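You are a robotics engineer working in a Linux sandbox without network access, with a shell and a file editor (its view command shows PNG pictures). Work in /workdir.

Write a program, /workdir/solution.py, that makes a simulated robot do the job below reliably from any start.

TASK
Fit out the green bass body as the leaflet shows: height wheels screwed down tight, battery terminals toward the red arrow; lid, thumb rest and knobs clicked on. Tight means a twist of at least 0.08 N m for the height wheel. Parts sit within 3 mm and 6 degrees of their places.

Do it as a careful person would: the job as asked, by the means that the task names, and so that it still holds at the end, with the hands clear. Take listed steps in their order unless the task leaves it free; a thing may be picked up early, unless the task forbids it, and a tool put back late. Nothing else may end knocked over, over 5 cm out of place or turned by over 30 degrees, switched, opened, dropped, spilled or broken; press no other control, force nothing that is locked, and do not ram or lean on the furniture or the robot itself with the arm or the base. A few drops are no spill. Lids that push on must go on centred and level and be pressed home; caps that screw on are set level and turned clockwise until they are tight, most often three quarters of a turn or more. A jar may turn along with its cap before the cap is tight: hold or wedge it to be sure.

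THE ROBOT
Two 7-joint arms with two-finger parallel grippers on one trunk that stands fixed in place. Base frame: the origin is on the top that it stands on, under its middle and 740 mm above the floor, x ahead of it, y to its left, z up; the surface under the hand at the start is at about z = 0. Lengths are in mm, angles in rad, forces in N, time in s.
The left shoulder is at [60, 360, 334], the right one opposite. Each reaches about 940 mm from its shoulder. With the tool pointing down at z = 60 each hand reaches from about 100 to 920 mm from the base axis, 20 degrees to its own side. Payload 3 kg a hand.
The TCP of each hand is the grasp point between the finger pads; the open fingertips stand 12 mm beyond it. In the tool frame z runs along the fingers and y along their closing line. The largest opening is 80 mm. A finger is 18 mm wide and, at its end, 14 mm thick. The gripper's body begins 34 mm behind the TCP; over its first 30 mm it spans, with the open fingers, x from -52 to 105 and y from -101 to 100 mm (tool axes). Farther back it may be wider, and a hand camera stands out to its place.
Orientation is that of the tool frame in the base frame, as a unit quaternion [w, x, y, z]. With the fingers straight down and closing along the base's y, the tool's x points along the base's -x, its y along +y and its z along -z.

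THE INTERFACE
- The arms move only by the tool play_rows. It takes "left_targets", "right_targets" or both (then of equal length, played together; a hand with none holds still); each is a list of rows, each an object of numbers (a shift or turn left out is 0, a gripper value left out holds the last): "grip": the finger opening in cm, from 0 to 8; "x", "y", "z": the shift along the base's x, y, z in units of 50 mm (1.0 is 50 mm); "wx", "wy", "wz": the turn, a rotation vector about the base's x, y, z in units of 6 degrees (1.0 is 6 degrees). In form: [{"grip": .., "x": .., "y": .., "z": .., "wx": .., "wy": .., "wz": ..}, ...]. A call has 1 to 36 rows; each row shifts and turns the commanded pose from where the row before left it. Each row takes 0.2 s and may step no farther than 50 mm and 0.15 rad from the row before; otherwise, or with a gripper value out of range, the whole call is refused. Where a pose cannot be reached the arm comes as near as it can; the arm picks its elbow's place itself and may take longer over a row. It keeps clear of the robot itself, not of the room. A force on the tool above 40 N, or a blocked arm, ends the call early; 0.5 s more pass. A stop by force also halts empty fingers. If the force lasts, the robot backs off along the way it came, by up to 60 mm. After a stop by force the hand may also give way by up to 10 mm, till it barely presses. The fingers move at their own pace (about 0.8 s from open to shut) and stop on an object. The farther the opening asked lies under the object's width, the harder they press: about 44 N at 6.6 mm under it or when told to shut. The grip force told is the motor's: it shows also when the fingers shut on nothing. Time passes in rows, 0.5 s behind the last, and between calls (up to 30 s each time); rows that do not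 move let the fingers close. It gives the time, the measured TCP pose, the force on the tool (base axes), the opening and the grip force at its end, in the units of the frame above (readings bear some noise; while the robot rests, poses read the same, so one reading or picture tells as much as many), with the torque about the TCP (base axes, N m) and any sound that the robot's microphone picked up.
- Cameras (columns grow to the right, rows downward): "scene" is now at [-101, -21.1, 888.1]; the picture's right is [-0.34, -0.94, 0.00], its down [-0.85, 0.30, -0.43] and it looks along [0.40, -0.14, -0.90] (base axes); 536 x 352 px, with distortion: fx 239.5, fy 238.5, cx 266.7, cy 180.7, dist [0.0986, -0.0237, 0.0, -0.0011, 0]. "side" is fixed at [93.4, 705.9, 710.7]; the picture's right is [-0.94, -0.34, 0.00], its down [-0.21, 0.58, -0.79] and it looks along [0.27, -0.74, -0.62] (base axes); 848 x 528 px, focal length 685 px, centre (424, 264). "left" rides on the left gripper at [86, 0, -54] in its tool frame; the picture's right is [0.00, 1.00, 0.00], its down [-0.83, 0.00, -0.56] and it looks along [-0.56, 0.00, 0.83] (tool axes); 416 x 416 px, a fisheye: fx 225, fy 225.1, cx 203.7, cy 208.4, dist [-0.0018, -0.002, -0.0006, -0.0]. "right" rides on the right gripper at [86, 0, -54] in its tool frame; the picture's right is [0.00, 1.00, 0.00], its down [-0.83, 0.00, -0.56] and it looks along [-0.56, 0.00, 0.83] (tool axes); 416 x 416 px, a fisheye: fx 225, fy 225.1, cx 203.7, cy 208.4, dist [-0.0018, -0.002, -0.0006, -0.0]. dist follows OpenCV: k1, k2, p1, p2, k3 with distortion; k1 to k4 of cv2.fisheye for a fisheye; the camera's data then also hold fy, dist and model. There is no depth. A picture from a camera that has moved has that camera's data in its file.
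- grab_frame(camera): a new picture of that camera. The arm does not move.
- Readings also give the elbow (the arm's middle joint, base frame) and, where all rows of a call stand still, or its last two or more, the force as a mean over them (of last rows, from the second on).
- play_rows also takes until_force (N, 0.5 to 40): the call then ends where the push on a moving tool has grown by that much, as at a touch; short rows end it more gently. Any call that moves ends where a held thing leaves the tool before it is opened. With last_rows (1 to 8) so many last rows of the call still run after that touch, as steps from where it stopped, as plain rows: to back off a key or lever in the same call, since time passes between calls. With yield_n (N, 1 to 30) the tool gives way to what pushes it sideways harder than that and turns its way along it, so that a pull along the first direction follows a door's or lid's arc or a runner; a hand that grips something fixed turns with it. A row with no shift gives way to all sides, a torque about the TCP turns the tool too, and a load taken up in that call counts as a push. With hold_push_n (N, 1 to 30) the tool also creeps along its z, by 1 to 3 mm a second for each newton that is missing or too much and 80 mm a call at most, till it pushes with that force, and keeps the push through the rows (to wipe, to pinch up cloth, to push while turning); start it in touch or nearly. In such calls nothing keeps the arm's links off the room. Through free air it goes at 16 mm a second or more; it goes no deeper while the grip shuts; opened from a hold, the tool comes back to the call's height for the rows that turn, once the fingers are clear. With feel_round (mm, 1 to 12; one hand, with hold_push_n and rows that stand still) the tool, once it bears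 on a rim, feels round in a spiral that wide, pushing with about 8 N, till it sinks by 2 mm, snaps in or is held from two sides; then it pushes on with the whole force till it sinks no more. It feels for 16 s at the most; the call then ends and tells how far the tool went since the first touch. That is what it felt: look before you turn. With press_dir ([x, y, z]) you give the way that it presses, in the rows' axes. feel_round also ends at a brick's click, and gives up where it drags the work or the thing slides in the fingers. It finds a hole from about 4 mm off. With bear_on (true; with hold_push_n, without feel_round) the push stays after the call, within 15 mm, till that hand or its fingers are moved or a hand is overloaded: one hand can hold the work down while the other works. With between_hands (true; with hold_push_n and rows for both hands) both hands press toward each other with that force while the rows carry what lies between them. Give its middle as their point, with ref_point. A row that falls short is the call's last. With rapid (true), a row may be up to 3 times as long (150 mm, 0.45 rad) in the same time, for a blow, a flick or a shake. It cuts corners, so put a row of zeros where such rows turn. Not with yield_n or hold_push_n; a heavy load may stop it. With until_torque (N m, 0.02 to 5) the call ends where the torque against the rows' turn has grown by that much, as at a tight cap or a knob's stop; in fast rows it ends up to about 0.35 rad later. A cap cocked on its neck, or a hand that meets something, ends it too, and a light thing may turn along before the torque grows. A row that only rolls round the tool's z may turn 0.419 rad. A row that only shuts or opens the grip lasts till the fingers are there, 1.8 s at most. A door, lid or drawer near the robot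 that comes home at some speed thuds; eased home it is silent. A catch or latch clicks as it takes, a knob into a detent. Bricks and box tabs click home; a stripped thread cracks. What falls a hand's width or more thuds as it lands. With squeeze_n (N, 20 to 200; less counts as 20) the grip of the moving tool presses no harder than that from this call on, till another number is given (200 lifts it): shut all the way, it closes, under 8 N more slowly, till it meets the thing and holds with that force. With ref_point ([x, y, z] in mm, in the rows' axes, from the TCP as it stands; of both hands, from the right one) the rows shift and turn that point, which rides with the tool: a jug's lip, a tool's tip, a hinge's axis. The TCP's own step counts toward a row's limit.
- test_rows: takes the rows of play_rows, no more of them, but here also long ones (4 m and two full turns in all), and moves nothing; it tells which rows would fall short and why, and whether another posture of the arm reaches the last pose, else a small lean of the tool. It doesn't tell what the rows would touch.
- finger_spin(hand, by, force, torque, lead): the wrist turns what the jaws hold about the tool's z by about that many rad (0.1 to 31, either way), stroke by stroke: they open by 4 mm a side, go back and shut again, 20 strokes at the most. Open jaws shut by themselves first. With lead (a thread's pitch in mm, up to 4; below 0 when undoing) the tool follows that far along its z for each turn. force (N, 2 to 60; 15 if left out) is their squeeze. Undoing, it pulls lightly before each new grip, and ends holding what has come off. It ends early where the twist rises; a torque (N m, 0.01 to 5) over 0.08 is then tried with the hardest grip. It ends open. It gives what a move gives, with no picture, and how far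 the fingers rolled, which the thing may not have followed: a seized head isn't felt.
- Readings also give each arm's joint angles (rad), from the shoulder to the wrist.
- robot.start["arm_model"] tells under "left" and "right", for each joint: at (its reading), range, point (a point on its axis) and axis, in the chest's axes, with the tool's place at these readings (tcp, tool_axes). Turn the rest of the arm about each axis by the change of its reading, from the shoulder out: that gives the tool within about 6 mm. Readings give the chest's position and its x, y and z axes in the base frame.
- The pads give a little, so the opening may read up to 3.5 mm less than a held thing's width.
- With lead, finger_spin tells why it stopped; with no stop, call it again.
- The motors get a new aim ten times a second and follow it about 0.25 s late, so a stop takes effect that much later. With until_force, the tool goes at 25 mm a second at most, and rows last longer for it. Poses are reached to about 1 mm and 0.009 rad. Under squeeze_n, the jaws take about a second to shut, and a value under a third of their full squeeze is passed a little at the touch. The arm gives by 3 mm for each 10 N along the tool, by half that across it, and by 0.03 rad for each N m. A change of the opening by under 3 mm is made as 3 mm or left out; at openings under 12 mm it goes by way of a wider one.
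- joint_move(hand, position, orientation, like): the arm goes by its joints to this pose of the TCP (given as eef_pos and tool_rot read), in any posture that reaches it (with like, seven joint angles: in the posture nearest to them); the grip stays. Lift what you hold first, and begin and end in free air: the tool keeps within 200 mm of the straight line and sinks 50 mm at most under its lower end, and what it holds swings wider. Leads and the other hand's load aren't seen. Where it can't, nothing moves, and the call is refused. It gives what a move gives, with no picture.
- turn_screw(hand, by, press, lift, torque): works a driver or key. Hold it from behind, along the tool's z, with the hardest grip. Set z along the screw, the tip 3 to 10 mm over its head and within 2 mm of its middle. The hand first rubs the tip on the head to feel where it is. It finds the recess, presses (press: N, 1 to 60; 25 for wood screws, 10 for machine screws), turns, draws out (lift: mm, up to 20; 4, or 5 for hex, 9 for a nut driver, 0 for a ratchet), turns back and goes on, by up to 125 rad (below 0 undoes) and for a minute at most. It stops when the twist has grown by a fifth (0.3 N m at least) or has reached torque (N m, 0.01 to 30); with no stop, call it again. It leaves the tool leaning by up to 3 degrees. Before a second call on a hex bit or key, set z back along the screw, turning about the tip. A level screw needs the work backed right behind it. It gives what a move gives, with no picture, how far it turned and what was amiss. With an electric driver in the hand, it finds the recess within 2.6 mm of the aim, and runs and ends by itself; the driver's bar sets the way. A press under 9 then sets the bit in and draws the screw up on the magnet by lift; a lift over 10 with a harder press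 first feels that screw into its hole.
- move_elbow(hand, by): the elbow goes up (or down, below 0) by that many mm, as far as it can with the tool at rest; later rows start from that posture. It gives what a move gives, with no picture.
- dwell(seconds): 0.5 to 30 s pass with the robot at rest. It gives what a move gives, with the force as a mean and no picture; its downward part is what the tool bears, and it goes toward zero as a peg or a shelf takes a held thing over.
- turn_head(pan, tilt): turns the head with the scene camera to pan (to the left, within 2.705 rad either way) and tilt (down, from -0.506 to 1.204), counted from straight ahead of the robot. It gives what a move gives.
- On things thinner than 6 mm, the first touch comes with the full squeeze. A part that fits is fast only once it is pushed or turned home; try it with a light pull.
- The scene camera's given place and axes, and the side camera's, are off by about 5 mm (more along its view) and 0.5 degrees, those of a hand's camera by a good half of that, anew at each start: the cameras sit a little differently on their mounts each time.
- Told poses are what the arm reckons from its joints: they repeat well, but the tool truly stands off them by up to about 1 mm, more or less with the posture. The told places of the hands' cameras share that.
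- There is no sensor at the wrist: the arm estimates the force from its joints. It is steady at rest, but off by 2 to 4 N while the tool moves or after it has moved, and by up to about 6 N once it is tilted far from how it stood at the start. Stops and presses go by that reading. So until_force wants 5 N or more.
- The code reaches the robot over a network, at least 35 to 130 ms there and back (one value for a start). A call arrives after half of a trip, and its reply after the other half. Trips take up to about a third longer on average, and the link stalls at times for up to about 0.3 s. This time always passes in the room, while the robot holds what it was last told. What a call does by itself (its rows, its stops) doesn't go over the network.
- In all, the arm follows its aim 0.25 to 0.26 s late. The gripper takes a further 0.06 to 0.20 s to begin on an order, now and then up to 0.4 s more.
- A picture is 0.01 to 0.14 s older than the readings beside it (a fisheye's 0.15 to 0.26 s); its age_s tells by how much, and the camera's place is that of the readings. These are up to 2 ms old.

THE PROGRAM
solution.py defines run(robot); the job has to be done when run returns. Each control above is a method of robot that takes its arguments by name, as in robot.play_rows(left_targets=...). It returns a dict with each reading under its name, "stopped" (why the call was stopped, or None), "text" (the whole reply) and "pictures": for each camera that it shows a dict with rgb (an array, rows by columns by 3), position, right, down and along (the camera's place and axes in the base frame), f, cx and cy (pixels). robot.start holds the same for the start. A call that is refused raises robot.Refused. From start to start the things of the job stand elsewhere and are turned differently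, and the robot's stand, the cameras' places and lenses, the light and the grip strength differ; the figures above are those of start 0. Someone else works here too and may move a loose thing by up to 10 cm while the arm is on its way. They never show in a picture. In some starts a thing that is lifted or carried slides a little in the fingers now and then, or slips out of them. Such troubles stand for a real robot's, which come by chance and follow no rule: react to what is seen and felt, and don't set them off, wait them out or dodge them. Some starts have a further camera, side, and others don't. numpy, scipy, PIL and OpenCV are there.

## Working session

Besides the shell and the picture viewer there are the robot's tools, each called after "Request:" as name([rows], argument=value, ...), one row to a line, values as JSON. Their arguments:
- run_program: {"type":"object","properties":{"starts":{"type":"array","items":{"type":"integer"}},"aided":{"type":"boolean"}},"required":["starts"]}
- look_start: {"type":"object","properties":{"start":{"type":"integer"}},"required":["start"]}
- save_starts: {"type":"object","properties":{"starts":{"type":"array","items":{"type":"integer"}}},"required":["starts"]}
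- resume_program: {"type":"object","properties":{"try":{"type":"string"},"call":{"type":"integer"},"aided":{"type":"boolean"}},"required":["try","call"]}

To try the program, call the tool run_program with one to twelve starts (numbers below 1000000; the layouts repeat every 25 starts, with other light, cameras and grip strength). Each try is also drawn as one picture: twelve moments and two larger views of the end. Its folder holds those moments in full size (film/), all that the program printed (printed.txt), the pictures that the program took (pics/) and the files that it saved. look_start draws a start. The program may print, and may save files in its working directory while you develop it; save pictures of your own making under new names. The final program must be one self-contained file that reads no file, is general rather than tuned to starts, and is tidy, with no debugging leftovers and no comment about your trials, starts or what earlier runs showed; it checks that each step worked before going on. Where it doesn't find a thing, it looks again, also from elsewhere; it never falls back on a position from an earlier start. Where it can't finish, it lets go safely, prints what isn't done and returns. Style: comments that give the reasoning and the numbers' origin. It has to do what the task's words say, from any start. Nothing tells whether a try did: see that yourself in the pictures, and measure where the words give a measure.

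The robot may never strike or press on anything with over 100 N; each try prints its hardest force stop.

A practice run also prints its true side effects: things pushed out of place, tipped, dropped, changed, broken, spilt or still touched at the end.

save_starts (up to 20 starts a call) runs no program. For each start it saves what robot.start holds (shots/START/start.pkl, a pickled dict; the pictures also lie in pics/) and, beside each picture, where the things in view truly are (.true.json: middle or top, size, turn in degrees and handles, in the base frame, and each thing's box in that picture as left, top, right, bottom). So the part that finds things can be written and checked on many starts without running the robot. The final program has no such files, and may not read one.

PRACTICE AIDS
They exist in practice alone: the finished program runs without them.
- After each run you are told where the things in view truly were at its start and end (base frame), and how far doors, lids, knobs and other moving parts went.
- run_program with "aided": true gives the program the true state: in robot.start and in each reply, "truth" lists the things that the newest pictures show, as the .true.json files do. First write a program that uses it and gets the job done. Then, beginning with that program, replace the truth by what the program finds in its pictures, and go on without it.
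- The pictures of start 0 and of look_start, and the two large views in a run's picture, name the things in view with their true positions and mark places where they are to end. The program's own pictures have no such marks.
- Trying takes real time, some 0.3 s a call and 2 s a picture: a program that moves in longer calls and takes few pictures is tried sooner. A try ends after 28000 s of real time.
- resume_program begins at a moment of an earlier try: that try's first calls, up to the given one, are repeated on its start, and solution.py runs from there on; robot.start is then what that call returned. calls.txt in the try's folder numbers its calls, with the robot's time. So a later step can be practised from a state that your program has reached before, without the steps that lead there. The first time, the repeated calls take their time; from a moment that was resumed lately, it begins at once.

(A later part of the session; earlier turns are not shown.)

```bash
cd /workdir; cat dev/src/00_head.py dev/src/40_move.py dev/src/45_holds.py
```

```text
from copy import copy
from functools import cached_property
from itertools import islice, product

import cv2
import numpy as np
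from scipy import fft
from scipy.sparse.csgraph import dijkstra
from scipy.spatial.distance import cdist
from scipy.spatial.transform import Rotation


# ---------------------------------------------------------------- moving

TRAVEL = 34.0  # nothing on a travelling hand goes lower: the tallest loose part is 20 mm high
SELF_GAP = 4.0  # the spheres over the links are generous, so little more is asked between them
ARM_GAP = 30.0  # the robot refuses poses that bring one arm much closer than this to the other
HOP = 0.8  # rad; joint_move picks its own way, which is the straight one over a short hop
SWAY = 0.07  # rad; it refuses a hop that tips a loaded hand by much more on the way
COARSE_HAND = np.array([(0, y, z, 22) for y in (-78, 0, 78) for z in (-58, -130)] + [(93, 0, -66, 21)], float)


def upright_posture(hand, bearing, radius, height):
    """The posture with the elbow straight up that holds the tool at this place round the arm's base."""
    place = SHOULDER[hand] * [1, 1, 0] + turn("z", bearing) @ [radius, 0, height]
    choice = postures(hand, tool_at(place, bearing))
    return choice[(np.abs(choice[:, 2]) + np.abs(choice[:, 4])).argmin()]


# An idle arm waits high up over its own side. The right one has a wall beside it, so it points ahead.
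PARKED = {"left": upright_posture("left", 35, 330, 340), "right": upright_posture("right", 0, 330, 340)}


def sway(hand, start, end):
    """How far the tool tips on the straight way between two postures, beyond what its ends make it."""
    along = arm_shape(hand, np.linspace(start, end, 15))[0][:, :3, 2]
    return length(along - unit(np.linspace(along[0], along[-1], 15))).max()


def arm_spheres(hand, joints):
    """Centres and radii of spheres over a whole arm and its hand."""
    tools, centres = arm_shape(hand, joints)
    shell = np.array([(0, y, -70, 48) for y in (-65, 0, 65)]
                     + [(93, 0, -66, 25), (0, 0, -140, 60), (0, 35, -10, 32), (0, -35, -10, 32)], float)
    return np.vstack([centres[0], carry(tools[0], shell[:, :3])]), np.r_[ARM_RADII, shell[:, 3]]


class Arms:
    """Moves the arms clear of the room, in postures of its own choosing."""

    def __init__(self, robot, room):
        self.robot, self.room, self.state = robot, room, robot.start
        self.mount = {hand: MOUNT for hand in HANDS}
        self.bias = {hand: np.zeros(3) for hand in HANDS}
        self.load = {hand: None for hand in HANDS}
        self.held_at = {}  # the opening that each hand took its load with
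        self.snaps = 0  # how many have been heard
        # Each move lands some 0.3 mm off its aim, by chance. Rows are therefore counted from the
        # last aim: counted from the reading, they would carry that error on into the next move.
        self.aim = {hand: self.tool(hand) for hand in HANDS}

    def joints(self, hand):
        return np.array(self.state[hand + "_joint angles"])

    def opening(self, hand):
        return self.state[hand + "_gripper_width"]

    def force(self, hand):
        return np.array(self.state.get(hand + "_mean force", self.state[hand + "_wrist_force"]))

    def tool(self, hand):
        """The tool's pose, in the same reckoning as the hand's camera."""
        w, x, y, z = self.state[hand + "_tool_rot"]
        return frame(self.state[hand + "_eef_pos"] + self.bias[hand], Rotation.from_quat([x, y, z, w]).as_matrix())

    def call(self, name, **arguments):
        try:
            self.state = getattr(self.robot, name)(**arguments)
        except self.robot.Refused as why:
            raise NoWay(f"{name} was refused: {why}") from why
        self.snaps += any("snap" in line for line in self.state["text"].split("\n") if line.startswith("heard"))
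        return self.state

    def look(self, camera):
        # A fisheye's picture is up to 0.26 s old, and the arm sways for a moment after a move.
        self.call("dwell", seconds=0.6)
        picture = self.robot.grab_frame(camera=camera)["pictures"][camera]
        if camera not in HANDS:
            return Shot(picture)
        shot = Shot(picture, camera, self.opening(camera))
        shot.pose = shot.tool @ self.mount[camera]
        shot.links = self.links(camera, self.joints(camera))
        if self.load[camera] is not None:
            shot.screens = [carry(shot.tool @ self.load[camera].in_hand, self.load[camera].kind.corners)]
        drift = (shot.tool - self.tool(camera))[:3, 3]
        self.bias[camera], self.aim[camera] = self.bias[camera] + drift, shifted(self.aim[camera], drift)
        return shot

    # -- clearance

    def outline(self, hand, opening=None):
        """Spheres over a hand and what it holds, in the tool frame."""
        spheres = hand_spheres(self.opening(hand) if opening is None else opening)
        load = self.load[hand]
        return spheres if load is None else np.vstack([spheres, load.spheres()])

    def gaps(self, hand, joints, outline, other=None):
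        """For rows of joint angles: the least distances from the room and from the robot itself."""
        tools, links = arm_shape(hand, joints)
        shell = carry_all(tools, outline[:, :3])
        points, radii = np.concatenate([links[:, 2:], shell], 1), np.r_[ARM_RADII[2:], outline[:, 3]]
        room = (self.room.furniture_gap(points) - radii).min(1)
        low, low_radii = points[:, 3:], radii[3:]
        own = (self.room.stand_gap(low) - low_radii).min(1)
        low, low_radii = points[:, LOWER_ARM.start - 2:], radii[LOWER_ARM.start - 2:]
        for k in range(3):
            own = np.minimum(own, (length(low - links[:, k, None]) - low_radii - ARM_RADII[k]).min(1))
        centres, sizes = arm_spheres(OTHER[hand], self.joints(OTHER[hand]) if other is None else other)
        apart = (cdist(points.reshape(-1, 3), centres) - sizes).min(1).reshape(len(points), -1)
        own = np.minimum(own, (apart - radii).min(1) - ARM_GAP)
        return room, own, shell

    def strain(self, hand, joints):
        """How poor postures are: elbow swung aside, joints near their ends, links near things."""
        room, own, _ = self.gaps(hand, joints, COARSE_HAND, PARKED[OTHER[hand]])
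        slack = np.minimum(joints - JOINT_MIN, JOINT_MAX - joints)
        cost = (joints[:, 2] ** 2 + 0.12 * joints[:, 4] ** 2 + 60 * (np.maximum(0.16 - slack, 0) ** 2).sum(1)
                + (np.maximum(30 - room, 0) / 15) ** 2 + (np.maximum(35 - own, 0) / 15) ** 2)
        return np.where((room > 1) & (own > SELF_GAP), cost, np.inf)

    def posture(self, hand, tools, near=None):
        """The cost and the angles of the best posture at tools[0] that leads on through the rest."""
        cost, later = None, None
        for tool in reversed(tools):
            joints = postures(hand, tool)
            joints = joints[np.abs(joints[:, 2]) < 1.9]
            if not len(joints):
                return np.inf, None
            own = self.strain(hand, joints) / len(tools)
            if later is not None:
                apart = np.abs(joints[:, None] - later[None]).max(-1)
                own = own + np.where(apart < 0.9, cost + apart ** 2, np.inf).min(1)
            cost, later = own, joints
        if near is not None:
            cost = cost + 0.35 * np.abs(later - near).max(1)
        return cost.min(), later[cost.argmin()]

    def way_is_clear(self, hand, start, end, care):
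        """Whether the straight way between two postures keeps its distance, times `care`, from everything."""
        way = np.linspace(start, end, int(np.abs(end - start).max() / 0.04) + 3)
        outline = self.outline(hand)
        room, own, shell = self.gaps(hand, way, outline)
        low = np.minimum(shell[..., 2] - TRAVEL + 8, self.room.fittings_gap(shell))
        low = (low - outline[:, 3]).min(1)
        # Next to an end that is itself close to something, no more is asked than that end has.
        moved = np.abs(way - start).max(1), np.abs(way - end).max(1)
        for gap, wanted in ((room, 20), (own, 22), (low, 8)):
            need = np.minimum(care * wanted, np.minimum(gap[0] + 15 * care * moved[0], gap[-1] + 15 * care * moved[1]) - 2)
            if (gap < need).any():
                return False
        return True

    def waypoints(self, hand, start, end):
        """Postures to pass through: above both ends and the way between them, and on an arc round the arm's base."""
        found, bearings = [], []

        def add(tool, near):
            choice = postures(hand, tool)
            if len(choice):
                found.append(choice[np.abs(choice - near).max(1).argmin()])

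        for joints in (start, end):
            tool = arm_shape(hand, joints)[0][0]
            out = (tool[:3, 3] - SHOULDER[hand]) * [1, 1, 0]
            home = unit(out) * (420 - length(out))
            bearings.append(np.arctan2(out[1], out[0]))
            for by in (25 * UP, 60 * UP, 150 * UP, 60 * UP + 0.3 * home, 90 * UP + 0.7 * home, -70 * tool[:3, 2]):
                add(shifted(tool, by), joints)
        for joints in np.linspace(start, end, 6)[1:-1]:
            tool = arm_shape(hand, joints)[0][0]
            out = unit((tool[:3, 3] - SHOULDER[hand]) * [1, 1, 0])
            for height, far in product((75, 130), (-40, 0, 50)):
                add(tool_at(tool[:3, 3] * [1, 1, 0] + height * UP + far * out, yaw_of(tool)), joints)
        for bearing in (bearings[0], np.mean(bearings), bearings[1]):
            for radius, height in ((340, 130), (460, 130), (400, 220), (360, 360)):
                upright = upright_posture(hand, np.degrees(bearing), radius, height)
                for last in (start[6], (start[6] + end[6]) / 2, end[6]):
                    found.append(np.r_[upright[:6], last])
        found = np.array(found)
        room, own, _ = self.gaps(hand, found, self.outline(hand))
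        return found[(room > 8) & (own > 8)]

    def route(self, hand, end, refused=()):
        """The quickest clear chain of postures to `end`. Ways are checked only once they are wanted."""
        start = self.joints(hand)
        if not refused and self.way_is_clear(hand, start, end, 1):
            return [end]
        nodes = np.vstack([start, end, self.waypoints(hand, start, end)])
        apart = np.abs(nodes[:, None] - nodes[None])
        for care in (1, 0.4):
            # A joint_move takes 0.8 s and 1.3 s more for each rad of the joint that goes farthest.
            seconds, checked = 0.8 + 1.3 * apart.max(-1) + 0.3 * apart[..., :6].sum(-1), set()
            for here, there in refused:
                seconds[np.ix_(*(np.abs(nodes - joints).max(1) < 0.1 for joints in (here, there)))] = 0
            for _ in range(400):
                _, before = dijkstra(seconds, indices=0, return_predecessors=True)
                if before[1] < 0:
                    break
                chain = [1]
                while chain[0]:
                    chain.insert(0, before[chain[0]])
                for a, b in zip(chain, chain[1:]):
                    if (a, b) not in checked and not self.way_is_clear(hand, nodes[a], nodes[b], care):
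                        seconds[a, b] = seconds[b, a] = 0
                        break
                    checked.add((a, b))
                else:
                    return list(nodes[chain[1:]])
        raise NoWay(f"no clear way for the {hand} arm")

    def has_route(self, hand, end):
        try:
            return bool(self.route(hand, end))
        except NoWay:
            return False

    # -- moves

    def hop(self, hand, tool, like):
        x, y, z, w = Rotation.from_matrix(tool[:3, :3]).as_quat().tolist()
        reply = self.call("joint_move", hand=hand, position=(tool[:3, 3] - self.bias[hand]).tolist(),
                          orientation=[w, x, y, z], like=like.tolist())
        self.aim[hand] = self.tool(hand) if reply["stopped"] else tool
        self.check(hand, reply)

    def travel(self, hand, tool, joints):
        """Goes to a tool pose through free air, and arrives in the given posture."""
        refused = []
        chain = self.route(hand, joints)
        while chain:
            start, end = self.joints(hand), chain.pop(0)
            # The sway of a hop goes with the square of its length.
            count = max(np.abs(end - start)[:6].max() / HOP,
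                        0 if self.load[hand] is None else np.sqrt(sway(hand, start, end) / SWAY))
            try:
                for like in np.linspace(start, end, int(count) + 2)[1:-1]:
                    self.hop(hand, arm_shape(hand, like)[0][0], like)
                self.hop(hand, arm_shape(hand, end)[0][0] if chain else tool, end)
            except NoWay:
                refused.append((self.joints(hand), end))
                if len(refused) > 3:
                    raise
                chain = self.route(hand, joints, refused)

    def check(self, hand, reply, touch_expected=False):
        """Raises the trouble, if any, that a move's reply tells of."""
        if self.load[hand] is not None and not self.holds(hand):
            raise Trouble(f"the {self.load[hand].kind.name} slipped out of the {hand} hand")
        if reply["stopped"] and not touch_expected:
            raise Trouble(f"the {hand} arm was stopped: {reply['stopped']}")

    def holds(self, hand):
        """Whether the jaws are still as far apart as when they took their load."""
        return abs(self.opening(hand) - self.held_at[hand]) < 2.5 and "left the" not in (self.state["stopped"] or "")

    def reach(self, hand, tools):
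        """Travels to tools[0], in a posture that leads on through the others."""
        cost, joints = self.posture(hand, tools, self.joints(hand))
        if not np.isfinite(cost):
            raise NoWay(f"the {hand} arm has no posture for that place")
        self.travel(hand, tools[0], joints)

    def park(self, hand):
        """Takes an arm out of the other's way and out of the head's view."""
        if np.abs(self.joints(hand) - PARKED[hand])[:6].max() > 0.1:
            joints = np.r_[PARKED[hand][:6], np.clip(self.joints(hand)[6], -2.6, 1.0)]
            self.travel(hand, arm_shape(hand, joints)[0][0], joints)

    def rows(self, hand, goals, step, grip=None):
        """Rows for straight moves through these poses, none longer than `step` mm or 0.12 rad."""
        rows, jaws = [], {} if grip is None else {"grip": float(np.clip(grip, 0, 80)) / 10}
        for start, goal in zip([self.aim[hand], *goals], goals):
            shift = goal[:3, 3] - start[:3, 3]
            twist = Rotation.from_matrix(goal[:3, :3] @ start[:3, :3].T).as_rotvec()
            count = int(max(1, np.ceil(length(shift) / step), np.ceil(length(twist) / 0.12)))
            # The robot rounds each row to 0.1 mm. Rounding the stations instead keeps that from adding up.
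            for part in np.diff(np.round(np.outer(np.arange(count + 1) / count, shift), 1), axis=0):
                values = np.r_[part / 50, twist / np.radians(6) / count].tolist()
                rows.append(dict(zip(("x", "y", "z", "wx", "wy", "wz"), values), **jaws))
        return rows

    def slide(self, hand, *goals, step=30.0, grip=None, pressing=False, **options):
        """Moves straight through these poses. Where it is `pressing`, the tool may stay behind its aim."""
        start, rows = self.aim[hand], self.rows(hand, goals, step, grip)
        for first in range(0, len(rows), 36):
            reply = self.call("play_rows", **{hand + "_targets": rows[first:first + 36]}, **options)
            if reply["stopped"]:
                break
        short = (self.tool(hand) - goals[-1])[:3, 3]
        if "row's line" in (reply["stopped"] or ""):
            way = unit((goals[-1] - start)[:3, 3])
            self.aim[hand] = shifted(goals[-1], way * dot(short, way))
        elif reply["stopped"] or length(short) > 4 and not (pressing or options):
            note("RESYNC", short)
            self.aim[hand] = self.tool(hand)
        else:
            self.aim[hand] = goals[-1]
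        self.check(hand, reply, touch_expected=bool(options))

    def shift(self, hand, by, step=15.0, **options):
        self.slide(hand, shifted(self.aim[hand], by), step=step, **options)

    def grip(self, hand, opening, **options):
        self.call("play_rows", **{hand + "_targets": [{"grip": float(np.clip(opening, 0, 80)) / 10}]}, **options)

    def can_follow(self, hand, tools):
        """Whether the robot itself expects to get through these poses, one after the other."""
        rows = self.rows(hand, tools, 20)[:36]
        return "would fall short" not in self.robot.test_rows(**{hand + "_targets": rows})["text"]

    def links(self, hand, joints):
        """Spheres over all of the robot that may come into this hand's picture."""
        centres, radii = arm_spheres(OTHER[hand], self.joints(OTHER[hand]))
        return np.vstack([centres, arm_shape(hand, joints)[1][0, :-3]]), np.r_[radii, ARM_RADII[:-3]]


# ---------------------------------------------------------------- ways to get hold of a part

EASY = 3.3  # a plan that costs less is taken as it is; comfortable ones cost about 1
FIN = 5.0  # the lid is taken by the fin on its top, which is this thick


def jaw_span(kind):
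    return FIN if kind is LID else kind.size[1]


class Hold:
    """A way to get at a part. `way` lists tool poses in the part's frame, from the one to look
    from to the one that touches it; `span` is what the jaws then close on, or 0 for a press."""

    def __init__(self, way, span, opening, cost, plain=False):
        self.way, self.span, self.opening, self.cost, self.plain = np.array(way), span, opening, cost, plain


def plain_holds(kind):
    """Upright on the part's middle, as it goes into its seat.

    The first look is from beyond the part, where the camera sees it from nearly straight above;
    an error in height then makes none in its place."""
    holds, span = [], jaw_span(kind)
    for yaw, play, (ahead, height) in product(range(0, 360, 15 if kind.round else 180), (7, 4, 2.5),
                                              ((50, 80), (30, 95), (60, 125))):
        stations = ((ahead, height), (ahead / 2, height), (0, height), (0, kind.height + 22), (0, kind.grip))
        holds.append(Hold([tool_at(turn("z", yaw) @ [x, 0, z], yaw) for x, z in stations], span, span + 2 * play,
                          (7 - play) / 6 + (height - 80) / 100, plain=True))
    return holds


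def leaning_way(point, yaw, lean, lower, aside=0.0):
    """Along the fingers, till a spot of their end is at `point`: the spot lies `lower` mm toward the
    lower edge and `aside` mm along the closing line."""
    tool = tool_at((0, 0, 0), yaw, lean)
    tool = shifted(tool, point - carry(tool, (lower * np.clip(lean / 20, -1, 1), aside, TIP)))
    return [shifted(tool, (10 * UP - 45 * tool[:3, 2]) * part) for part in (1, 0.5, 0)]


def awkward_holds(kind):
    """Any pinch that will lift a part out of a tight place: leaning, off its middle or end to end.

    The leans end where the camera (28 degrees) or the plug on the other side comes down to the table."""
    holds = []
    long_side = kind.size[0] if kind is not LID else 27.0
    sides = [(yaw, jaw_span(kind), x) for yaw in range(0, 360, 15 if kind.round else 180)
             for x in ([0] if kind.round or kind is SADDLE else np.linspace(-1, 1, 7) * (long_side / 2 - 7))]
    if not kind.round and kind.size[0] < 65:
        sides += [(yaw, kind.size[0] + (4 if kind is BATTERY else 0), 0) for yaw in (90, 270)]
    for (yaw, span, x), lean, play in product(sides, (0, 10, 19, 27, -12, -25, -38), (7, 3.5)):
        height = min(kind.grip - TIP, 6) + 3 * abs(np.sin(np.radians(lean)))
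        holds.append(Hold(leaning_way(np.array([x, 0, height]), yaw, lean, 6), span, span + 2 * play,
                          abs(lean) / 60 + abs(x) / 60 + (7 - play) / 6))
    return holds


def presses(thing, bench_yaw):
    """Fingertips on a part's top, to drag it from where no pinch gets round it.

    In a corner it takes one finger of the wide open hand, which is only 50 mm from the hand's end."""
    kind, holds = thing.kind, []
    reach = kind.size[0] / 2 - 10
    spots = (0, -reach, -reach / 2, reach / 2, reach) if reach > 20 and kind is not LID else (0,)
    for x, yaw, lean, aside in product(spots, range(0, 360, 15), (20, 28, 35, -20, -35, -50), (0, 50, -50)):
        way = leaning_way(np.array([x, 0, kind.height]), yaw + bench_yaw - yaw_of(thing.pose), lean, 9, aside)
        holds.append(Hold(way, 0, 80 if aside else 0, abs(lean) / 60 + abs(x) / 60 + abs(aside) / 80))
    return holds


def slack(room, tools, opening, thing, but=()):
    """For each tool pose: how much more room the hand has there than the errors of place ask for."""
    outline, palm = hand_spheres(opening), slice(len(PALM))
    points = carry_all(tools, outline[:, :3])
    gaps = np.minimum.reduce([room.furniture_gap(points) - 3.5, room.stand_gap(points) - 6,
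                              room.things_gap(points, (thing, *but)) - 1.5])
    gaps[:, palm] = np.minimum.reduce([gaps[:, palm], points[:, palm, 2] - 4, thing.gap(points[:, palm]) - 2])
    return (gaps - outline[:, 3]).min(1)


class Plan:
    """A hold with the hand for it and the posture to begin in."""

    def __init__(self, cost, thing, hold, hand, joints):
        self.cost, self.thing, self.hold, self.hand, self.joints = cost, thing, hold, hand, joints
        self.drag = None  # the shift, where the part is to be dragged
        self.frees = None  # the other part, where this one is only in the way

    @property
    def way(self):
        return self.thing.pose @ self.hold.way


class Planner:
    """Chooses holds, and remembers those that didn't work out."""

    def __init__(self, arms, room):
        self.arms, self.room, self.barred = arms, room, []

    def bar(self, hand, tool):
        self.barred.append((hand, tool))

    def doubt(self, hand, tool):
        """The cost of a pose like those that failed before: each one nearby counts against it."""
        near = [np.abs(tool - failed)[:3, :3].max() for other, failed in self.barred
                if hand == other and length((tool - failed)[:3, 3]) < 30]
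        return np.inf if near and min(near) < 0.1 else sum(3 if turned < 0.6 else 1 for turned in near)

    def with_room(self, thing, holds, but=()):
        """The holds that the hand has room for, each with its cost, the cheapest first."""
        found = []
        for opening in {hold.opening for hold in holds}:
            group = [hold for hold in holds if hold.opening == opening]
            ways = thing.pose @ np.array([hold.way for hold in group])
            spare = slack(self.room, ways[:, -1], opening, thing, but)
            for station in range(ways.shape[1] - 1):
                left = spare > 0
                if left.any():
                    # The jaws are wide open for the first look, and travel wants some more room.
                    there = slack(self.room, ways[left, station], opening if station else 80, thing, but)
                    spare[left] = np.minimum(spare[left], there - (0 if station else 2))
            found += [(hold.cost + (max(9 - room, 0) / 7) ** 2, hold) for hold, room in zip(group, spare) if room > 0]
        return sorted(found, key=lambda option: option[0])

    def choose(self, thing, holds, extra=lambda hand, hold: 0.0, but=()):
        """The best plan among some holds, or None. `extra` is the cost of what is to follow."""
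        arms, best, known = self.arms, None, set()
        for cost, hold in self.with_room(thing, holds, but):
            if best and cost + 0.3 > best.cost:
                break
            way = thing.pose @ hold.way[[0, -1]]
            for hand in HANDS:
                key = hand, way.tobytes()
                if key in known:
                    continue
                known.add(key)
                strain, joints = arms.posture(hand, way, arms.joints(hand))
                # The far hand is used only where it is clearly the better one.
                total = cost + strain + self.doubt(hand, way[-1]) + 0.4 * ((thing.place[1] > 0) != (hand == "left"))
                if total < (best.cost if best else np.inf):
                    total += extra(hand, hold)
                    if total < (best.cost if best else np.inf):
                        best = Plan(total, thing, hold, hand, joints)
        return best

    def freedom(self, thing, by):
        """How far a part would be from furniture and robot after these shifts, up to a hand's half length."""
        points = thing.footprint()[None] + by[:, None]
        return np.minimum(np.minimum(self.room.furniture_gap(points), self.room.stand_gap(points) - 10).min(1), 105)

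    def choose_drag(self, thing, but=()):
        """The best plan to drag a part toward open table, or None."""
        room = self.room
        shifts = np.array([turn("z", way + yaw_of(room.body))[:, 0] * far for way in range(0, 360, 15) for far in (20, 35, 55)])
        gain = self.freedom(thing, shifts) - self.freedom(thing, np.zeros((1, 3)))
        path = thing.footprint() + shifts[:, None, None] * np.linspace(0.15, 1, 7)[:, None, None]
        near = room.things_gap(path, (thing, *but)).min((1, 2))
        free = room.open_table(thing.place + shifts) & (near > 2) & (gain > 8)
        order = [k for k in np.argsort(-(gain + np.minimum(near, 15))) if free[k]][:8]
        drags = {}

        def best_drag(hand, hold):
            tool = thing.pose @ hold.way[-1]
            for k in order:
                stations = np.array([shifted(tool, shifts[k] * part) for part in (0.33, 0.66, 1)])
                if (slack(room, stations, hold.opening, Thing(thing.kind, shifted(thing.pose, -200 * UP)), (thing, *but)).min() > 0
                        and np.isfinite(self.arms.posture(hand, [tool, stations[-1]])[0])):
                    drags[hand, hold] = shifts[k]
                    return (55 - gain[k]) / 30
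            return np.inf

        plan = self.choose(thing, presses(thing, yaw_of(room.body)), best_drag, but) if order else None
        if plan:
            plan.drag = drags[plan.hand, plan.hold]
        return plan

    def free_spot(self, hand, thing, extra, away_from=None):
        """The best place on open table to set a held part down at, so that it can then be taken in the plain way.

        Gives the part's pose there and the posture for the tool above it, or None."""
        room, arms, kind = self.room, self.arms, thing.kind
        plain = [hold for hold in plain_holds(kind) if hold.cost == 0]
        cells = carry(room.body, plane(np.arange(-260, 300, 20.0), np.arange(-540, 560, 20.0), 0)).reshape(-1, 3)
        spare = np.minimum.reduce([room.things_gap(cells) - 15, room.furniture_gap(cells) - 35, room.stand_gap(cells) - 100])
        spare = np.minimum(spare, 85) - (kind.size[0] + kind.size[1]) / 4
        # An arm works at ease from 335 to 735 mm off its own axis.
        stretch = {other: np.maximum(np.abs(length((cells - SHOULDER[other])[:, :2]) - 535) - 200, 0) for other in HANDS}
        usable = room.open_table(cells) & (spare > 0) & (stretch[hand] < 120)
        if away_from is not None:
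            usable &= length(cells - away_from.place) > 140
        later = np.min([stretch[other] + 20 * min(8, *(extra(other, hold) for hold in plain)) for other in HANDS], 0)
        promise = length(cells - arms.tool(hand)[:3, 3]) / 15 - np.minimum(spare, 35) + stretch[hand] + later
        heading, tried, least, best = yaw_of(arms.tool(hand) @ thing.in_hand), [], np.inf, None
        for cell in cells[usable][np.argsort(promise[usable])]:
            if least < 2.5 + len(tried) / 10 or len(tried) > 80:
                break
            if tried and length(cell - np.array(tried)).min() < 35:
                continue
            tried.append(cell)
            for swing in (0, 30, -30, 60, -60, 90, -90, 120, -120, 150, -150, 180):
                there = Thing(kind, lying(*cell, heading + swing))
                tool = there.pose @ inverse(thing.in_hand)
                if (slack(room, tool[None], arms.opening(hand) + 14, there)[0] < 2
                        or room.things_gap(there.footprint()).min() < 8):
                    continue
                cost, joints = arms.posture(hand, [shifted(tool, 45 * UP), tool], arms.joints(hand))
                cost += self.doubt(hand, tool)
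                if cost > min(5, least - 1):
                    continue
                plan = self.choose(there, plain, extra)
                cost += plan.cost if plan else 10
                if cost < least and arms.has_route(hand, joints):
                    least, best = cost, (there.pose, joints)
                if least < 2.5 or kind.round:
                    break
        return best
```

```bash
cd /workdir; cat dev/src/15_parts.py dev/src/20_room.py dev/src/50_survey.py; cat dev/devtail.py
```

```text
# ---------------------------------------------------------------- the parts and their seats

def rim(x, y, z, a, b, r, step=2.0):
    """Samples round a level a by b rectangle with corner radius r: point, tangent, outward normal."""
    half, samples = np.array([a / 2 - r, b / 2 - r, 0]), []
    for quarter, corner in enumerate(((1, 1, 0), (-1, 1, 0), (-1, -1, 0), (1, -1, 0))):
        count = int(round(2.4 * r / step))
        for part in (np.arange(count) + 0.5) / max(count, 1):
            normal = turn("z", 90 * (quarter + part))[:, 0]
            samples.append((half * corner + r * normal, np.cross(UP, normal), normal))
        normal, side = turn("z", 90 * (quarter + 1))[:, 0], 2 * half[quarter % 2]
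        count = int(round(side / step))
        for part in (np.arange(count) + 0.5) / max(count, 1) - 0.5:
            tangent = np.cross(UP, normal)
            samples.append((normal * [a / 2, b / 2, 0] + part * side * tangent, tangent, normal))
    samples = np.array(samples)
    samples[:, 0] += (x, y, z)
    return samples


def solid(a, b, r, levels, x=0.0, y=0.0):
    """The corners of a convex solid: a rounded rectangle, drawn in by `inset` at each height."""
    steps = np.radians(np.linspace(0, 90, 7 if r > 2.5 else 3))
    corners = []
    for z, inset in levels:
        radius = max(r - inset, 0.05)
        for sx, sy in ((1, 1), (-1, 1), (-1, -1), (1, -1)):
            corners += [(x + sx * (a / 2 - inset - radius + radius * np.cos(t)),
                         y + sy * (b / 2 - inset - radius + radius * np.sin(t)), z) for t in steps]
    return np.array(corners)


class Kind:
    """A sort of part. Its frame lies under its middle, with y along the line that the jaws close on.

    `levels` shape its solid and `marks` are the rims on its top. `colour` is the log ratio of its
    top to the wood round it (brightness, red to green, blue to green) and `spread` how far that
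    varies with the light. `grip` is the TCP's height over its underside, chosen so that the
    fingertips stay clear of the table and, at its seat, of what lies beside it."""

    def __init__(self, name, count, size, radius, levels, marks, colour, spread, grip):
        self.name, self.count, self.size, self.radius = name, count, np.array(size, float), radius
        self.colour, self.spread, self.grip = np.array(colour), np.array(spread), grip
        self.height = self.size[2]
        self.round = 2 * radius >= size[0]
        self.corners = solid(size[0], size[1], radius, levels)
        self.marks = np.concatenate([np.zeros((0, 3, 3))] + [rim(*mark) for mark in marks])
        self.shoulder = max(z for z, inset in levels if inset == 0)
        self.brim = rim(0, 0, self.shoulder, size[0], size[1], radius)
        self.top = np.concatenate([self.brim, self.marks])


# Sizes and colours were measured with the hand cameras.
POCKETS = (-28.5, -9.5, 9.5, 28.5)
PAD = Kind("pad", 2, (82, 32, 11), 1.5, ((0, 0), (10.5, 0), (11, 0.5)), (),
           (0.44, -0.11, 0), (0.12, 0.03, 0.05), 18)
PICKUP = Kind("pickup", 2, (88.2, 37.7, 20), 4.5, ((0, 0), (19, 0), (19.5, 0.5)),
              [(x, y, 20, 7.5, 7.5, 3.75) for x in POCKETS for y in (-8, 8)],
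              (-0.95, -0.11, 0.24), (0.45, 0.05, 0.09), 22)
WHEEL = Kind("height wheel", 2, (22.4, 22.4, 8), 11.2, ((0, 0), (7.5, 0), (8, 0.5)), [(0, 0, 8, 6.5, 6.5, 3.25)],
             (0.33, -0.12, 0.22), (0.28, 0.045, 0.07), 13.5)
BRIDGE = Kind("bridge", 1, (112, 26, 11), 6.5, ((0, 0), (10.5, 0), (11, 0.5)),
              [(x, 0, 11, 6.6, 6.6, 3.3) for x in (-46, 46)] + [(x, 0, 11, 13.8, 16.8, 0.5) for x in POCKETS],
              (0.12, -0.1, 0.19), (0.33, 0.05, 0.08), 15)
SADDLE = Kind("saddle", 4, (13, 15.7, 15), 0.5, ((0, 0), (14.5, 0), (15, 0.5)), [(0, 0, 15, 1.9, 15, 0.1)],
              (0.14, 0.03, -0.35), (0.33, 0.09, 0.19), 20.5)
THUMB_REST = Kind("thumb rest", 1, (64, 15, 15.5), 4, ((0, 0), (15, 0), (15.5, 0.4)), (),
                  (-0.88, 0.28, 0.07), (0.27, 0.12, 0.11), 15)
TAILPIECE = Kind("tailpiece", 1, (98.4, 19, 14), 8, ((0, 0), (12.8, 0), (14, 1.2)),
                 [(x, 0, 14, 8.5, 8.5, 4.25) for x in (-39, 39)], (0.16, 0.06, -0.45), (0.32, 0.08, 0.17), 14.5)
BATTERY = Kind("battery", 1, (45, 26, 17), 2, ((0, 0), (15.5, 0), (17, 0.7)), (),
               (-0.17, -0.55, -0.03), (0.2, 0.27, 0.11), 23.5)
LID = Kind("lid", 1, (66, 38, 14), 1.3, ((0, 1), (1.5, 0), (3, 0), (3.5, 0.5)), (), (-1.3, -0.14, 0.3), (0.35, 0.04, 0.07), 17)
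KNOB = (2, (19.4, 19.4, 18), 9.7, ((0, 0), (15, 0), (17, 3), (18, 7)), [(0, 0, 15, 19.4, 19.4, 9.7)])
BLACK_KNOB = Kind("black knob", *KNOB, (-1.65, -0.09, 0.25), (0.33, 0.065, 0.11), 15.5)
CHROME_KNOB = Kind("chrome knob", *KNOB, (0.2, -0.07, 0.1), (0.17, 0.035, 0.05), 15.5)
KINDS = (PAD, PICKUP, WHEEL, BRIDGE, SADDLE, THUMB_REST, TAILPIECE, BATTERY, LID, BLACK_KNOB, CHROME_KNOB)


class Thing:
    """One part and where it is. While it is held, `in_hand` is its frame in the tool's; once it is
    fitted, `seat` is its frame in the body's."""

    def __init__(self, kind, pose):
        self.kind, self.pose, self.in_hand, self.seat = kind, pose, None, None
        self.moves = 0  # how often it has been set down

    @property
    def place(self):
        return self.pose[:3, 3]

    def gap(self, points):
        a, b, height = self.kind.size
        p, r = carry(inverse(self.pose), points), self.kind.radius
        beside = corner_gap(np.abs(p[..., 0]) - a / 2 + r, np.abs(p[..., 1]) - b / 2 + r) - r
        return corner_gap(beside, p[..., 2] - height)

    def footprint(self):
        a, b, _ = self.kind.size
        return carry(self.pose, np.vstack([rim(0, 0, 2, a, b, self.kind.radius, 4)[:, 0], (0, 0, 2)]))

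    def spheres(self):
        a, b, _ = self.kind.size
        floor = [(x, y, 3) for x in np.linspace(3 - a / 2, a / 2 - 3, int(a / 12) + 2) for y in (3 - b / 2, b / 2 - 3)]
        return np.c_[carry(self.in_hand, floor), np.full(len(floor), 3.0)]


# The bass body, measured with the hand cameras. Its frame has the origin on the table under the
# middle between the pickup cavities, x toward the leaflet and y toward the tail.
# Cavities: x, y and size. Pins: x, y, diameter and height.
BODY_TOP = 45.0
BODY_OUTLINE = ((-153, 95), (-146, 140), (-123, 180), (-85, 207), (-30, 214), (30, 214), (85, 207), (123, 180),
                (146, 140), (153, 95), (143, 45), (117, -10), (116, -45), (134, -110), (133, -180), (110, -228),
                (80, -228), (30, -186), (-95, -188), (-120, -175), (-128, -130), (-114, -45), (-117, -10), (-143, 45))
CAVITIES = ((0, 51, 90.0, 39.1), (0, -51, 90.0, 39.1), (104.1, 104, 28.2, 56.5))
NECK_POCKET = (0, -146.1, 60.6, 70.3)
POSTS = ((46, 121.1, 6, 22), (-46, 121.1, 6, 22))
STUDS = ((39, 177.3, 7.5, 15), (-39, 177.3, 7.5, 15))
THUMB_PINS = ((78, 19, 4.3, 8), (78, -21, 4.3, 8))
SHAFTS = ((-98, 157, 5.8, 12.7), (-120, 114, 5.8, 12.7), (-116, 67, 5.8, 12.7), (-95, 24, 5.8, 12.7))
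PINS = POSTS + STUDS + THUMB_PINS + SHAFTS


# ---------------------------------------------------------------- the room

# The body is fixed to the bench, so the walls and the leaflet are measured in its frame too.
BACK_WALL, RIGHT_WALL, LEFT_EDGE, FRONT_EDGE = 375.0, -628.0, 625.0, -440.0
MAT = (163.0, 241.0)
LEAFLET_FOOT, LEAFLET_TOP, LEAFLET_HALF = np.array([175.0, 0, 0]), np.array([322.0, 0, 267]), 208.0
TIP = 12.0  # the fingertips stand this far beyond the TCP

# Spheres (x, y, z, radius in the tool frame) over the gripper's body, its plug, camera and wrist.
PALM = np.array([(x, y, z, 11) for x in (-10, 10) for y in np.linspace(-91, 91, 11) for z in (-45, -90)]
                + [(x, y, -67, 11) for x in (-10, 10) for y in (-91, 91)]
                + [(-49, y, z, 5) for y in (-14, 0, 14) for z in (-49, -64, -78)]
                + [(93, 0, -66, 21), (62, 0, -80, 9), (0, 0, -135, 46), (0, 0, -170, 46)]
                + [(0, y, -130, 24) for y in (-78, -50, 50, 78)])


def hand_spheres(opening):
    """The palm and the fingers, which are 18 mm wide, 14 mm thick at the end and thicker from 16 mm up."""
    section = ((3, 9), (11, 9), (3, -3), (11, -3), (17, -13), (23, -24))
    return np.vstack([PALM, [(x, side * (opening / 2 + y), z, 3)
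                             for side in (1, -1) for x in (-6, 0, 6) for y, z in section]])


HAND_OPEN = hand_spheres(80)


def rod_gap(points, start, end, radius):
    start, span = np.asarray(start, float), np.subtract(end, start)
    along = np.clip(dot(points - start, span) / dot(span, span), 0, 1)
    return length(points - start - along[..., None] * span) - radius


def pin_gap(points, x, y, diameter, height):
    """The distance from one of the body's pins, for points in the body's frame."""
    return corner_gap(length(points[..., :2] - (x, y)) - diameter / 2, points[..., 2] - BODY_TOP - height)


def outline_distances(reach=600):
    """A map of the distance from the body's outline, a cell to the millimetre; below 0 inside."""
    inside = np.zeros((2 * reach + 1,) * 2, np.uint8)
    cv2.fillPoly(inside, [np.array(BODY_OUTLINE, np.int32)[:, ::-1] + reach], 1)
    return cv2.distanceTransform(1 - inside, cv2.DIST_L2, 0) - cv2.distanceTransform(inside, cv2.DIST_L2, 0)


BESIDE_BODY = outline_distances()


def beside_body(points):
    """The level distance from the body's outline, for points in the body's frame."""
    reach = len(BESIDE_BODY) // 2
    cells = np.clip(np.round(points[..., :2]).astype(int), -reach, reach) + reach
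    return BESIDE_BODY[cells[..., 0], cells[..., 1]]


class Room:
    """What the arms have to keep clear of. Each `gap` is a distance, and below 0 inside."""

    def __init__(self):
        self.body = None
        self.leaflet = np.array([-1, 1]) * (LEAFLET_HALF + 60)  # its two sides; till it is seen, all it may take up
        self.things = []

    def furniture_gap(self, points):
        """The distance from the walls, the leaflet, the bass body and the next bench's clutter."""
        p = carry(inverse(self.body), points)
        x, y, z = np.moveaxis(p, -1, 0)
        slope = unit(LEAFLET_TOP - LEAFLET_FOOT)
        face = np.maximum(z * slope[0] - (x - LEAFLET_FOOT[0]) * slope[2], z - LEAFLET_TOP[2])
        leaflet = corner_gap(face, np.maximum(self.leaflet[0] - y, y - self.leaflet[1]))
        return np.minimum.reduce([BACK_WALL - x, y - RIGHT_WALL, leaflet, corner_gap(beside_body(p), z - BODY_TOP),
                                  box_gap(p, (-900, 740, -50), (900, 2000, 160))])

    def fittings_gap(self, points):
        """The distance from all the space that the body's pins and fitted parts may take up."""
        return box_gap(carry(inverse(self.body), points), (-133, -73, 0), (124, 190, BODY_TOP + 29))

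    @staticmethod
    def stand_gap(points):
        """The distance from the robot's fixed parts: the camera post and the arms' bases with their plates."""
        p = np.array(points, float)
        p[..., 1] = np.abs(p[..., 1])
        return np.minimum.reduce([corner_gap(length(p[..., :2]) - 53, p[..., 2] - 45), rod_gap(p, (0, 0, 0), (0, 0, 60), 42),
                                  box_gap(p, (-130, -25, 82), (73, 25, 113)),
                                  rod_gap(p, (-8, 0, 110), (-100, 0, 888), 28),
                                  rod_gap(p, (60, 360, -50), (60, 360, 90), 82),
                                  rod_gap(p, (60, 360, 90), (60, 360, 334), 58),
                                  box_gap(p, (-95, 265, -50), (80, 455, 22)),
                                  box_gap(p, (-90, 285, -50), (50, 435, 100))])

    def things_gap(self, points, but=()):
        """The distance from the parts and from the body's pins."""
        flat = points.reshape(-1, 3)
        low, high = flat.min(0) - 100, flat.max(0) + 100
        gaps = [np.full(points.shape[:-1], 100.0)]
        gaps += [thing.gap(points) for thing in self.things if thing not in but and thing.in_hand is None
                 and box_gap(thing.place, low, high) < 0]
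        pins = [pin for pin in PINS if box_gap(carry(self.body, (*pin[:2], BODY_TOP)), low, high) < 0]
        if pins:
            on_body = carry(inverse(self.body), points)
            gaps += [pin_gap(on_body, *pin) for pin in pins]
        return np.minimum.reduce(gaps)

    def sight(self, eye, points, spheres):
        """Whether neither furniture nor the robot's stand nor these spheres hide points from the eye."""
        rays = eye - points
        stations = points[..., None, :] + np.linspace(0.02, 0.8, 16)[:, None] * rays[..., None, :]
        free = np.minimum(self.furniture_gap(stations), self.stand_gap(stations)).min(-1) > 0
        for centre, radius in zip(*spheres):
            along = np.clip(dot(centre - points, rays) / dot(rays, rays), 0, 1)
            free &= length(points + along[..., None] * rays - centre) > radius + 8
        return free

    def open_table(self, points):
        """Whether points lie over bare table: off the mat, the leaflet, the robot and the edges."""
        x, y, _ = np.moveaxis(carry(inverse(self.body), points), -1, 0)
        return ((x < BACK_WALL - 6) & (x > FRONT_EDGE) & (y > RIGHT_WALL + 6) & (y < LEFT_EDGE - 8)
                & ((np.abs(x) > MAT[0]) | (np.abs(y) > MAT[1])) & (self.stand_gap(points * [1, 1, 0]) > 6)
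                & ((x < MAT[0]) | (y < self.leaflet[0]) | (y > self.leaflet[1])))


# ---------------------------------------------------------------- looking over the bench

class Survey:
    """Finds out where everything is, and keeps the room's list of things up to date."""

    def __init__(self, arms, room):
        self.arms, self.room = arms, room
        self.body = {}  # the body's frame as each arm reckons it; the two differ by up to 3 mm

    def missing(self, kind):
        return kind.count - sum(thing.kind is kind for thing in self.room.things)

    def begin(self):
        leaflet = self.find_bench()
        shots = []
        for hand in HANDS:
            self.calibrate(hand)
            shots += self.look_over(hand, self.table_cells(), 240)
        share, middle = fit_leaflet(shots, self.room.body, leaflet)
        if share > 0.35:
            self.room.leaflet = middle + np.array([-1, 1]) * (LEAFLET_HALF + 1)
        self.search(self.take_stock(shots), 0)

    def find_bench(self):
        """Finds the body and the leaflet with the head's camera."""
        arms, best = self.arms, (-1.0, None)
        for pan in (0.0, -0.35, 0.35):
            arms.call("turn_head", pan=pan, tilt=1.1)
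            best = max(best, find_body(arms.look("scene")), key=lambda found: found[0])
            if best[0] > 0.15:
                break
        if best[0] < 0.08:
            raise Trouble("the bass body is not to be seen")
        self.room.body = best[1]
        for hand in HANDS:
            arms.park(hand)
        shot = arms.look("scene")
        self.room.body = max(best, find_body(shot), key=lambda found: found[0])[1]
        score, middle = find_leaflet(shot, self.room.body)
        if score > 0.4:
            self.room.leaflet = middle + np.array([-1, 1]) * (LEAFLET_HALF + 15)
        return middle

    def calibrate(self, hand):
        """Looks at the body from four sides and from higher up; that tells the camera's mount."""
        arms, room = self.arms, self.room
        arms.park(OTHER[hand])
        way = 1 if hand == "right" else -1
        for swing in (0, 25, -25):
            shots = []
            for side, height in ((40, 230), (-90, 135), (0, 135), (90, 135), (170, 135)):
                middle = carry(room.body, (-10, 60, 0))
                out = middle - SHOULDER[hand]
                yaw = np.degrees(np.arctan2(out[1], out[0])) + way * side + swing
                try:
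                    arms.reach(hand, [tool_at(middle + turn("z", yaw) @ [45, 0, height], yaw)])
                except NoWay:
                    continue
                shots.append(arms.look(hand))
            if len(shots) < 3:
                continue
            # The head's camera may be 20 mm off, which is more than the edge fit takes up.
            guess = max((next(matches(shot, room.body, BODY_RIMS, 40, range(-8, 9), 1.5)) for shot in shots),
                        key=lambda found: found[0])[1]
            body, mount, share = calibrate(shots, guess)
            if share > 0.55:
                room.body, self.body[hand], arms.mount[hand] = body, body, mount
                return
        raise Trouble(f"the {hand} camera can't make out the body's edges")

    def table_cells(self):
        cells = carry(self.room.body, plane(np.arange(-335, 361, 25.0), np.arange(-600, 616, 25.0), 8)).reshape(-1, 3)
        return cells[self.room.open_table(cells) & (cells[:, 0] > -10)]

    def views(self, hand, cells, height):
        """Poses and postures for a few pictures that show all these cells, as far as they can be seen."""
        arms, room, spacing = self.arms, self.room, 0.3 * height
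        aims = np.unique(np.round(cells / spacing) * spacing * [1, 1, 0], axis=0)
        tools = []
        for yaw, lean in product(range(0, 360, 30), (-15, 10)):
            camera = tool_at((0, 0, 0), yaw, lean) @ MOUNT
            ray = camera[:3, :3] @ FREE_VIEW
            tools += [tool_at(aim + ray * height / ray[2] - camera[:3, 3], yaw, lean) for aim in aims]
        seen = np.array([carry(inverse(tool @ MOUNT), cells) for tool in tools])
        shown = in_view(seen) & (length(seen) < 1.35 * height)
        views, unseen, checked = [], np.ones(len(cells), bool), {}
        # Always the view that adds most; whether the arm can take it is worked out only then.
        while True:
            gain = (shown & unseen).sum(1)
            k = gain.argmax()
            if gain[k] <= len(cells) // 200:
                return views
            if k in checked:
                unseen &= ~shown[k]
                views.append((tools[k], checked[k]))
                continue
            shell = carry(tools[k], HAND_OPEN[:, :3])
            spare = np.minimum.reduce([room.furniture_gap(shell), room.stand_gap(shell), room.fittings_gap(shell)])
            cost, checked[k] = arms.posture(hand, [tools[k]]) if (spare - HAND_OPEN[:, 3]).min() > 20 else (np.inf, None)
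            shown[k] &= cost < 2
            if shown[k].any():
                shown[k, shown[k]] = room.sight(carry(tools[k], MOUNT[:3, 3]), cells[shown[k]], arms.links(hand, checked[k]))

    def look_over(self, hand, cells, height):
        """Pictures of those of the cells that lie on this hand's side."""
        arms, shots = self.arms, []
        cells = cells[(cells[:, 1] > 0) == (hand == "left")]
        if not len(cells):
            return shots
        arms.park(OTHER[hand])
        views = self.views(hand, cells, height)
        while views:
            nearest = np.argmin([np.abs(joints - arms.joints(hand)).max() for _, joints in views])
            try:
                arms.travel(hand, *views.pop(nearest))
            except NoWay:
                continue
            shots.append(arms.look(hand))
        return shots

    def take_stock(self, shots):
        """Strikes out the loose things that these pictures don't bear out, and adds the missing ones
        that they show. Gives the places where a missing one only might be."""
        room, doubts = self.room, []
        for thing in [thing for thing in room.things if thing.seat is None]:
            showing = [shot for shot in shots if shows(shot, room, thing.kind, thing.pose)]
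            if showing and judge(showing, thing.kind, thing.pose)[0] < 0.75:
                room.things.remove(thing)
        # Big parts first, since an end or a corner of one may pass for a small part.
        for kind in sorted(KINDS, key=lambda kind: -kind.size[0]):
            for score, thing in sightings(shots, room, kind) if self.missing(kind) else ():
                if self.missing(kind) and room.things_gap(thing.footprint()).min() > -1:
                    if score > SURE:
                        room.things.append(thing)
                    elif score > DOUBTFUL:
                        doubts.append(thing.place)
        return doubts

    def search(self, places, radius):
        """Looks for what is missing: round these places, then at doubtful spots, then everywhere."""
        cells = self.table_cells()
        for height in (200, 160, 230, 160, 170):
            if not any(self.missing(kind) for kind in KINDS):
                return
            if height in (230, 170):
                wanted = cells
            elif len(places):
                wanted = cells[cdist(cells[:, :2], np.array(places)[:, :2]).min(1) < radius + 25]
            else:
                continue
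            hands = sorted(HANDS, key=lambda hand: np.abs(self.arms.joints(hand) - PARKED[hand])[:6].max() < 0.1)
            places, radius = self.take_stock([shot for hand in hands for shot in self.look_over(hand, wanted, height)])[:6], 0


# ================================================================ development only
import os, pickle, time, json, sys, traceback
cv2.setNumThreads(1)
np.set_printoptions(precision=2, suppress=True, linewidth=190)
_LOG = {}
_print = print
def _fmt(a):
    if isinstance(a, (float, np.floating)): return f"{a:.2f}"
    return str(a)
def note(*a):
    if 'f' in _LOG: _print(f"[{_LOG['spy'].n} t={_LOG['spy'].t:.0f} s{_LOG.get('k',0)}]", *map(_fmt, a), file=_LOG['f'], flush=True)
def print(*a, **k):
    note("!!", *a); _LOG.setdefault('out', []).append(' '.join(map(str, a)))
class _Spy:
    def __init__(s, robot):
        s._r = robot; s.start = robot.start; s.Refused = robot.Refused; s.n = 0; s.t = 0; s.log = open('spy.txt', 'w'); s.truth = None
    def __getattr__(s, name):
        f = getattr(s._r, name)
        def g(**k):
            short = {a: (f'{len(b)} rows {json.dumps({x: round(y, 3) for x, y in b[0].items() if abs(y) > 1e-4})}' if a.endswith('_targets') else (np.round(b, 2).tolist() if isinstance(b, (list, tuple, float)) else b)) for a, b in k.items()}
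            s.n += 1
            try: r = f(**k)
            except s.Refused as e:
                _print(s.n, 'REFUSED', name, short, e, file=s.log, flush=True); note('REFUSED', name, str(e)[:100]); raise
            s.truth = r.get('truth') or s.truth
            h = k.get('hand') or k.get('camera') or ('left' if 'left_targets' in k else 'right')
            info = ''
            if h in ('left', 'right') and h + '_eef_pos' in r:
                info = f"pos {r[h+'_eef_pos']} F {r[h+'_wrist_force']} w {r[h+'_gripper_width']} g {r[h+'_grasp_force']}"
                if 'like' in k: info += f" dq {np.abs(np.array(k['like'])-r[h+'_joint angles']).max():.2f}"
            extra = ' | '.join(l for l in r.get('text', '').split('\n') if l and not l.startswith(('time_s', 'left_', 'right_', 'chest', 'head pan', 'truth')))
            s.t = r.get('time_s', s.t)
            _print(f"{s.n} t={s.t} {name} {short} -> {info} {extra if name != 'grab_frame' else ''}", file=s.log, flush=True)
            if r.get('stopped') and 'until_force' not in k and name != 'finger_spin' or 'thud' in extra: note('STOP', name, extra[:300])
            return r
        return g
_run, _look, _fit, _approach = run, Arms.look, Job.fit, Job.approach
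def _look2(self, camera):
    shot = _look(self, camera); _LOG['k'] = _LOG.get('k', 0) + 1
    if 'f' in _LOG:
        d = dict(shot.__dict__); d['rgb'] = shot.rgb.astype(np.uint8); load = self.load.get(camera)
        pickle.dump(dict(shot=d, n=_LOG['spy'].n, load=load and (load.kind.name, load.in_hand), truth=_LOG['spy'].truth, body=self.room.body, leaflet=self.room.leaflet,
                         things=[(t.kind.name, t.pose, t.seat) for t in self.room.things if t.in_hand is None]), open(f"shots/{_LOG['k']}.pkl", 'wb'))
        if load and _LOG['spy'].truth:
            T = shot.tool @ load.in_hand; c = carry(T, (0, 0, load.kind.height / 2))
            t = min(_LOG['spy'].truth, key=lambda t: length(t['centre'] - c)); d = (t['centre'] - c) @ shot.tool[:3, :3]
            if length(d) < 25 and (length(d) > 2.2 or t['tilt'] > 1): note('TRUE-IN-HAND', t['name'], d, 'tilt', t['tilt'])
    return shot
Arms.look = _look2
def _fit2(self, seat):
    note('==', SEATS.index(seat), seat.kind.name, 'things', len(self.room.things))
    if 'f' in _LOG:
        pickle.dump(dict(body=self.survey.body, room=self.room.body, leaflet=self.room.leaflet, mount=self.arms.mount, bias=self.arms.bias, n=_LOG['spy'].n,
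                         things=[(t.kind.name, t.pose, t.seat) for t in self.room.things]), open(f"state{SEATS.index(seat)}.pkl", 'wb'))
    _LOG['done'] = SEATS.index(seat); r = _fit(self, seat); _LOG['done'] += 1
    return r
Job.fit = _fit2
def _approach2(self, plan):
    T = plan.way[-1]
    note('plan', plan.thing.kind.name, plan.thing.place[:2].round(), plan.hand, 'plain' if plan.hold.plain else 'awkward' if plan.drag is None else f'drag {plan.drag.round()}',
         f"cost {plan.cost:.1f} yaw {yaw_of(T):.0f} lean {np.degrees(np.arcsin(-T[2,0])):.0f} open {plan.hold.opening:.0f}")
    return _approach(self, plan)
Job.approach = _approach2
def run(robot):
    os.makedirs('shots', exist_ok=True)
    _LOG.update(f=open('notes.txt', 'w'), spy=_Spy(robot)); t0 = time.time()
    try:
        globals().get('_experiment', _run)(_LOG['spy'])
    except Exception:
        note(traceback.format_exc()); _print(traceback.format_exc()[-600:])
    _print('done', _LOG.get('done'), 'troubles', len(_LOG.get('out', [])), 'sim', _LOG['spy'].t, 'real', round(time.time() - t0), [o[:70] for o in _LOG.get('out', [])[-2:]])
```

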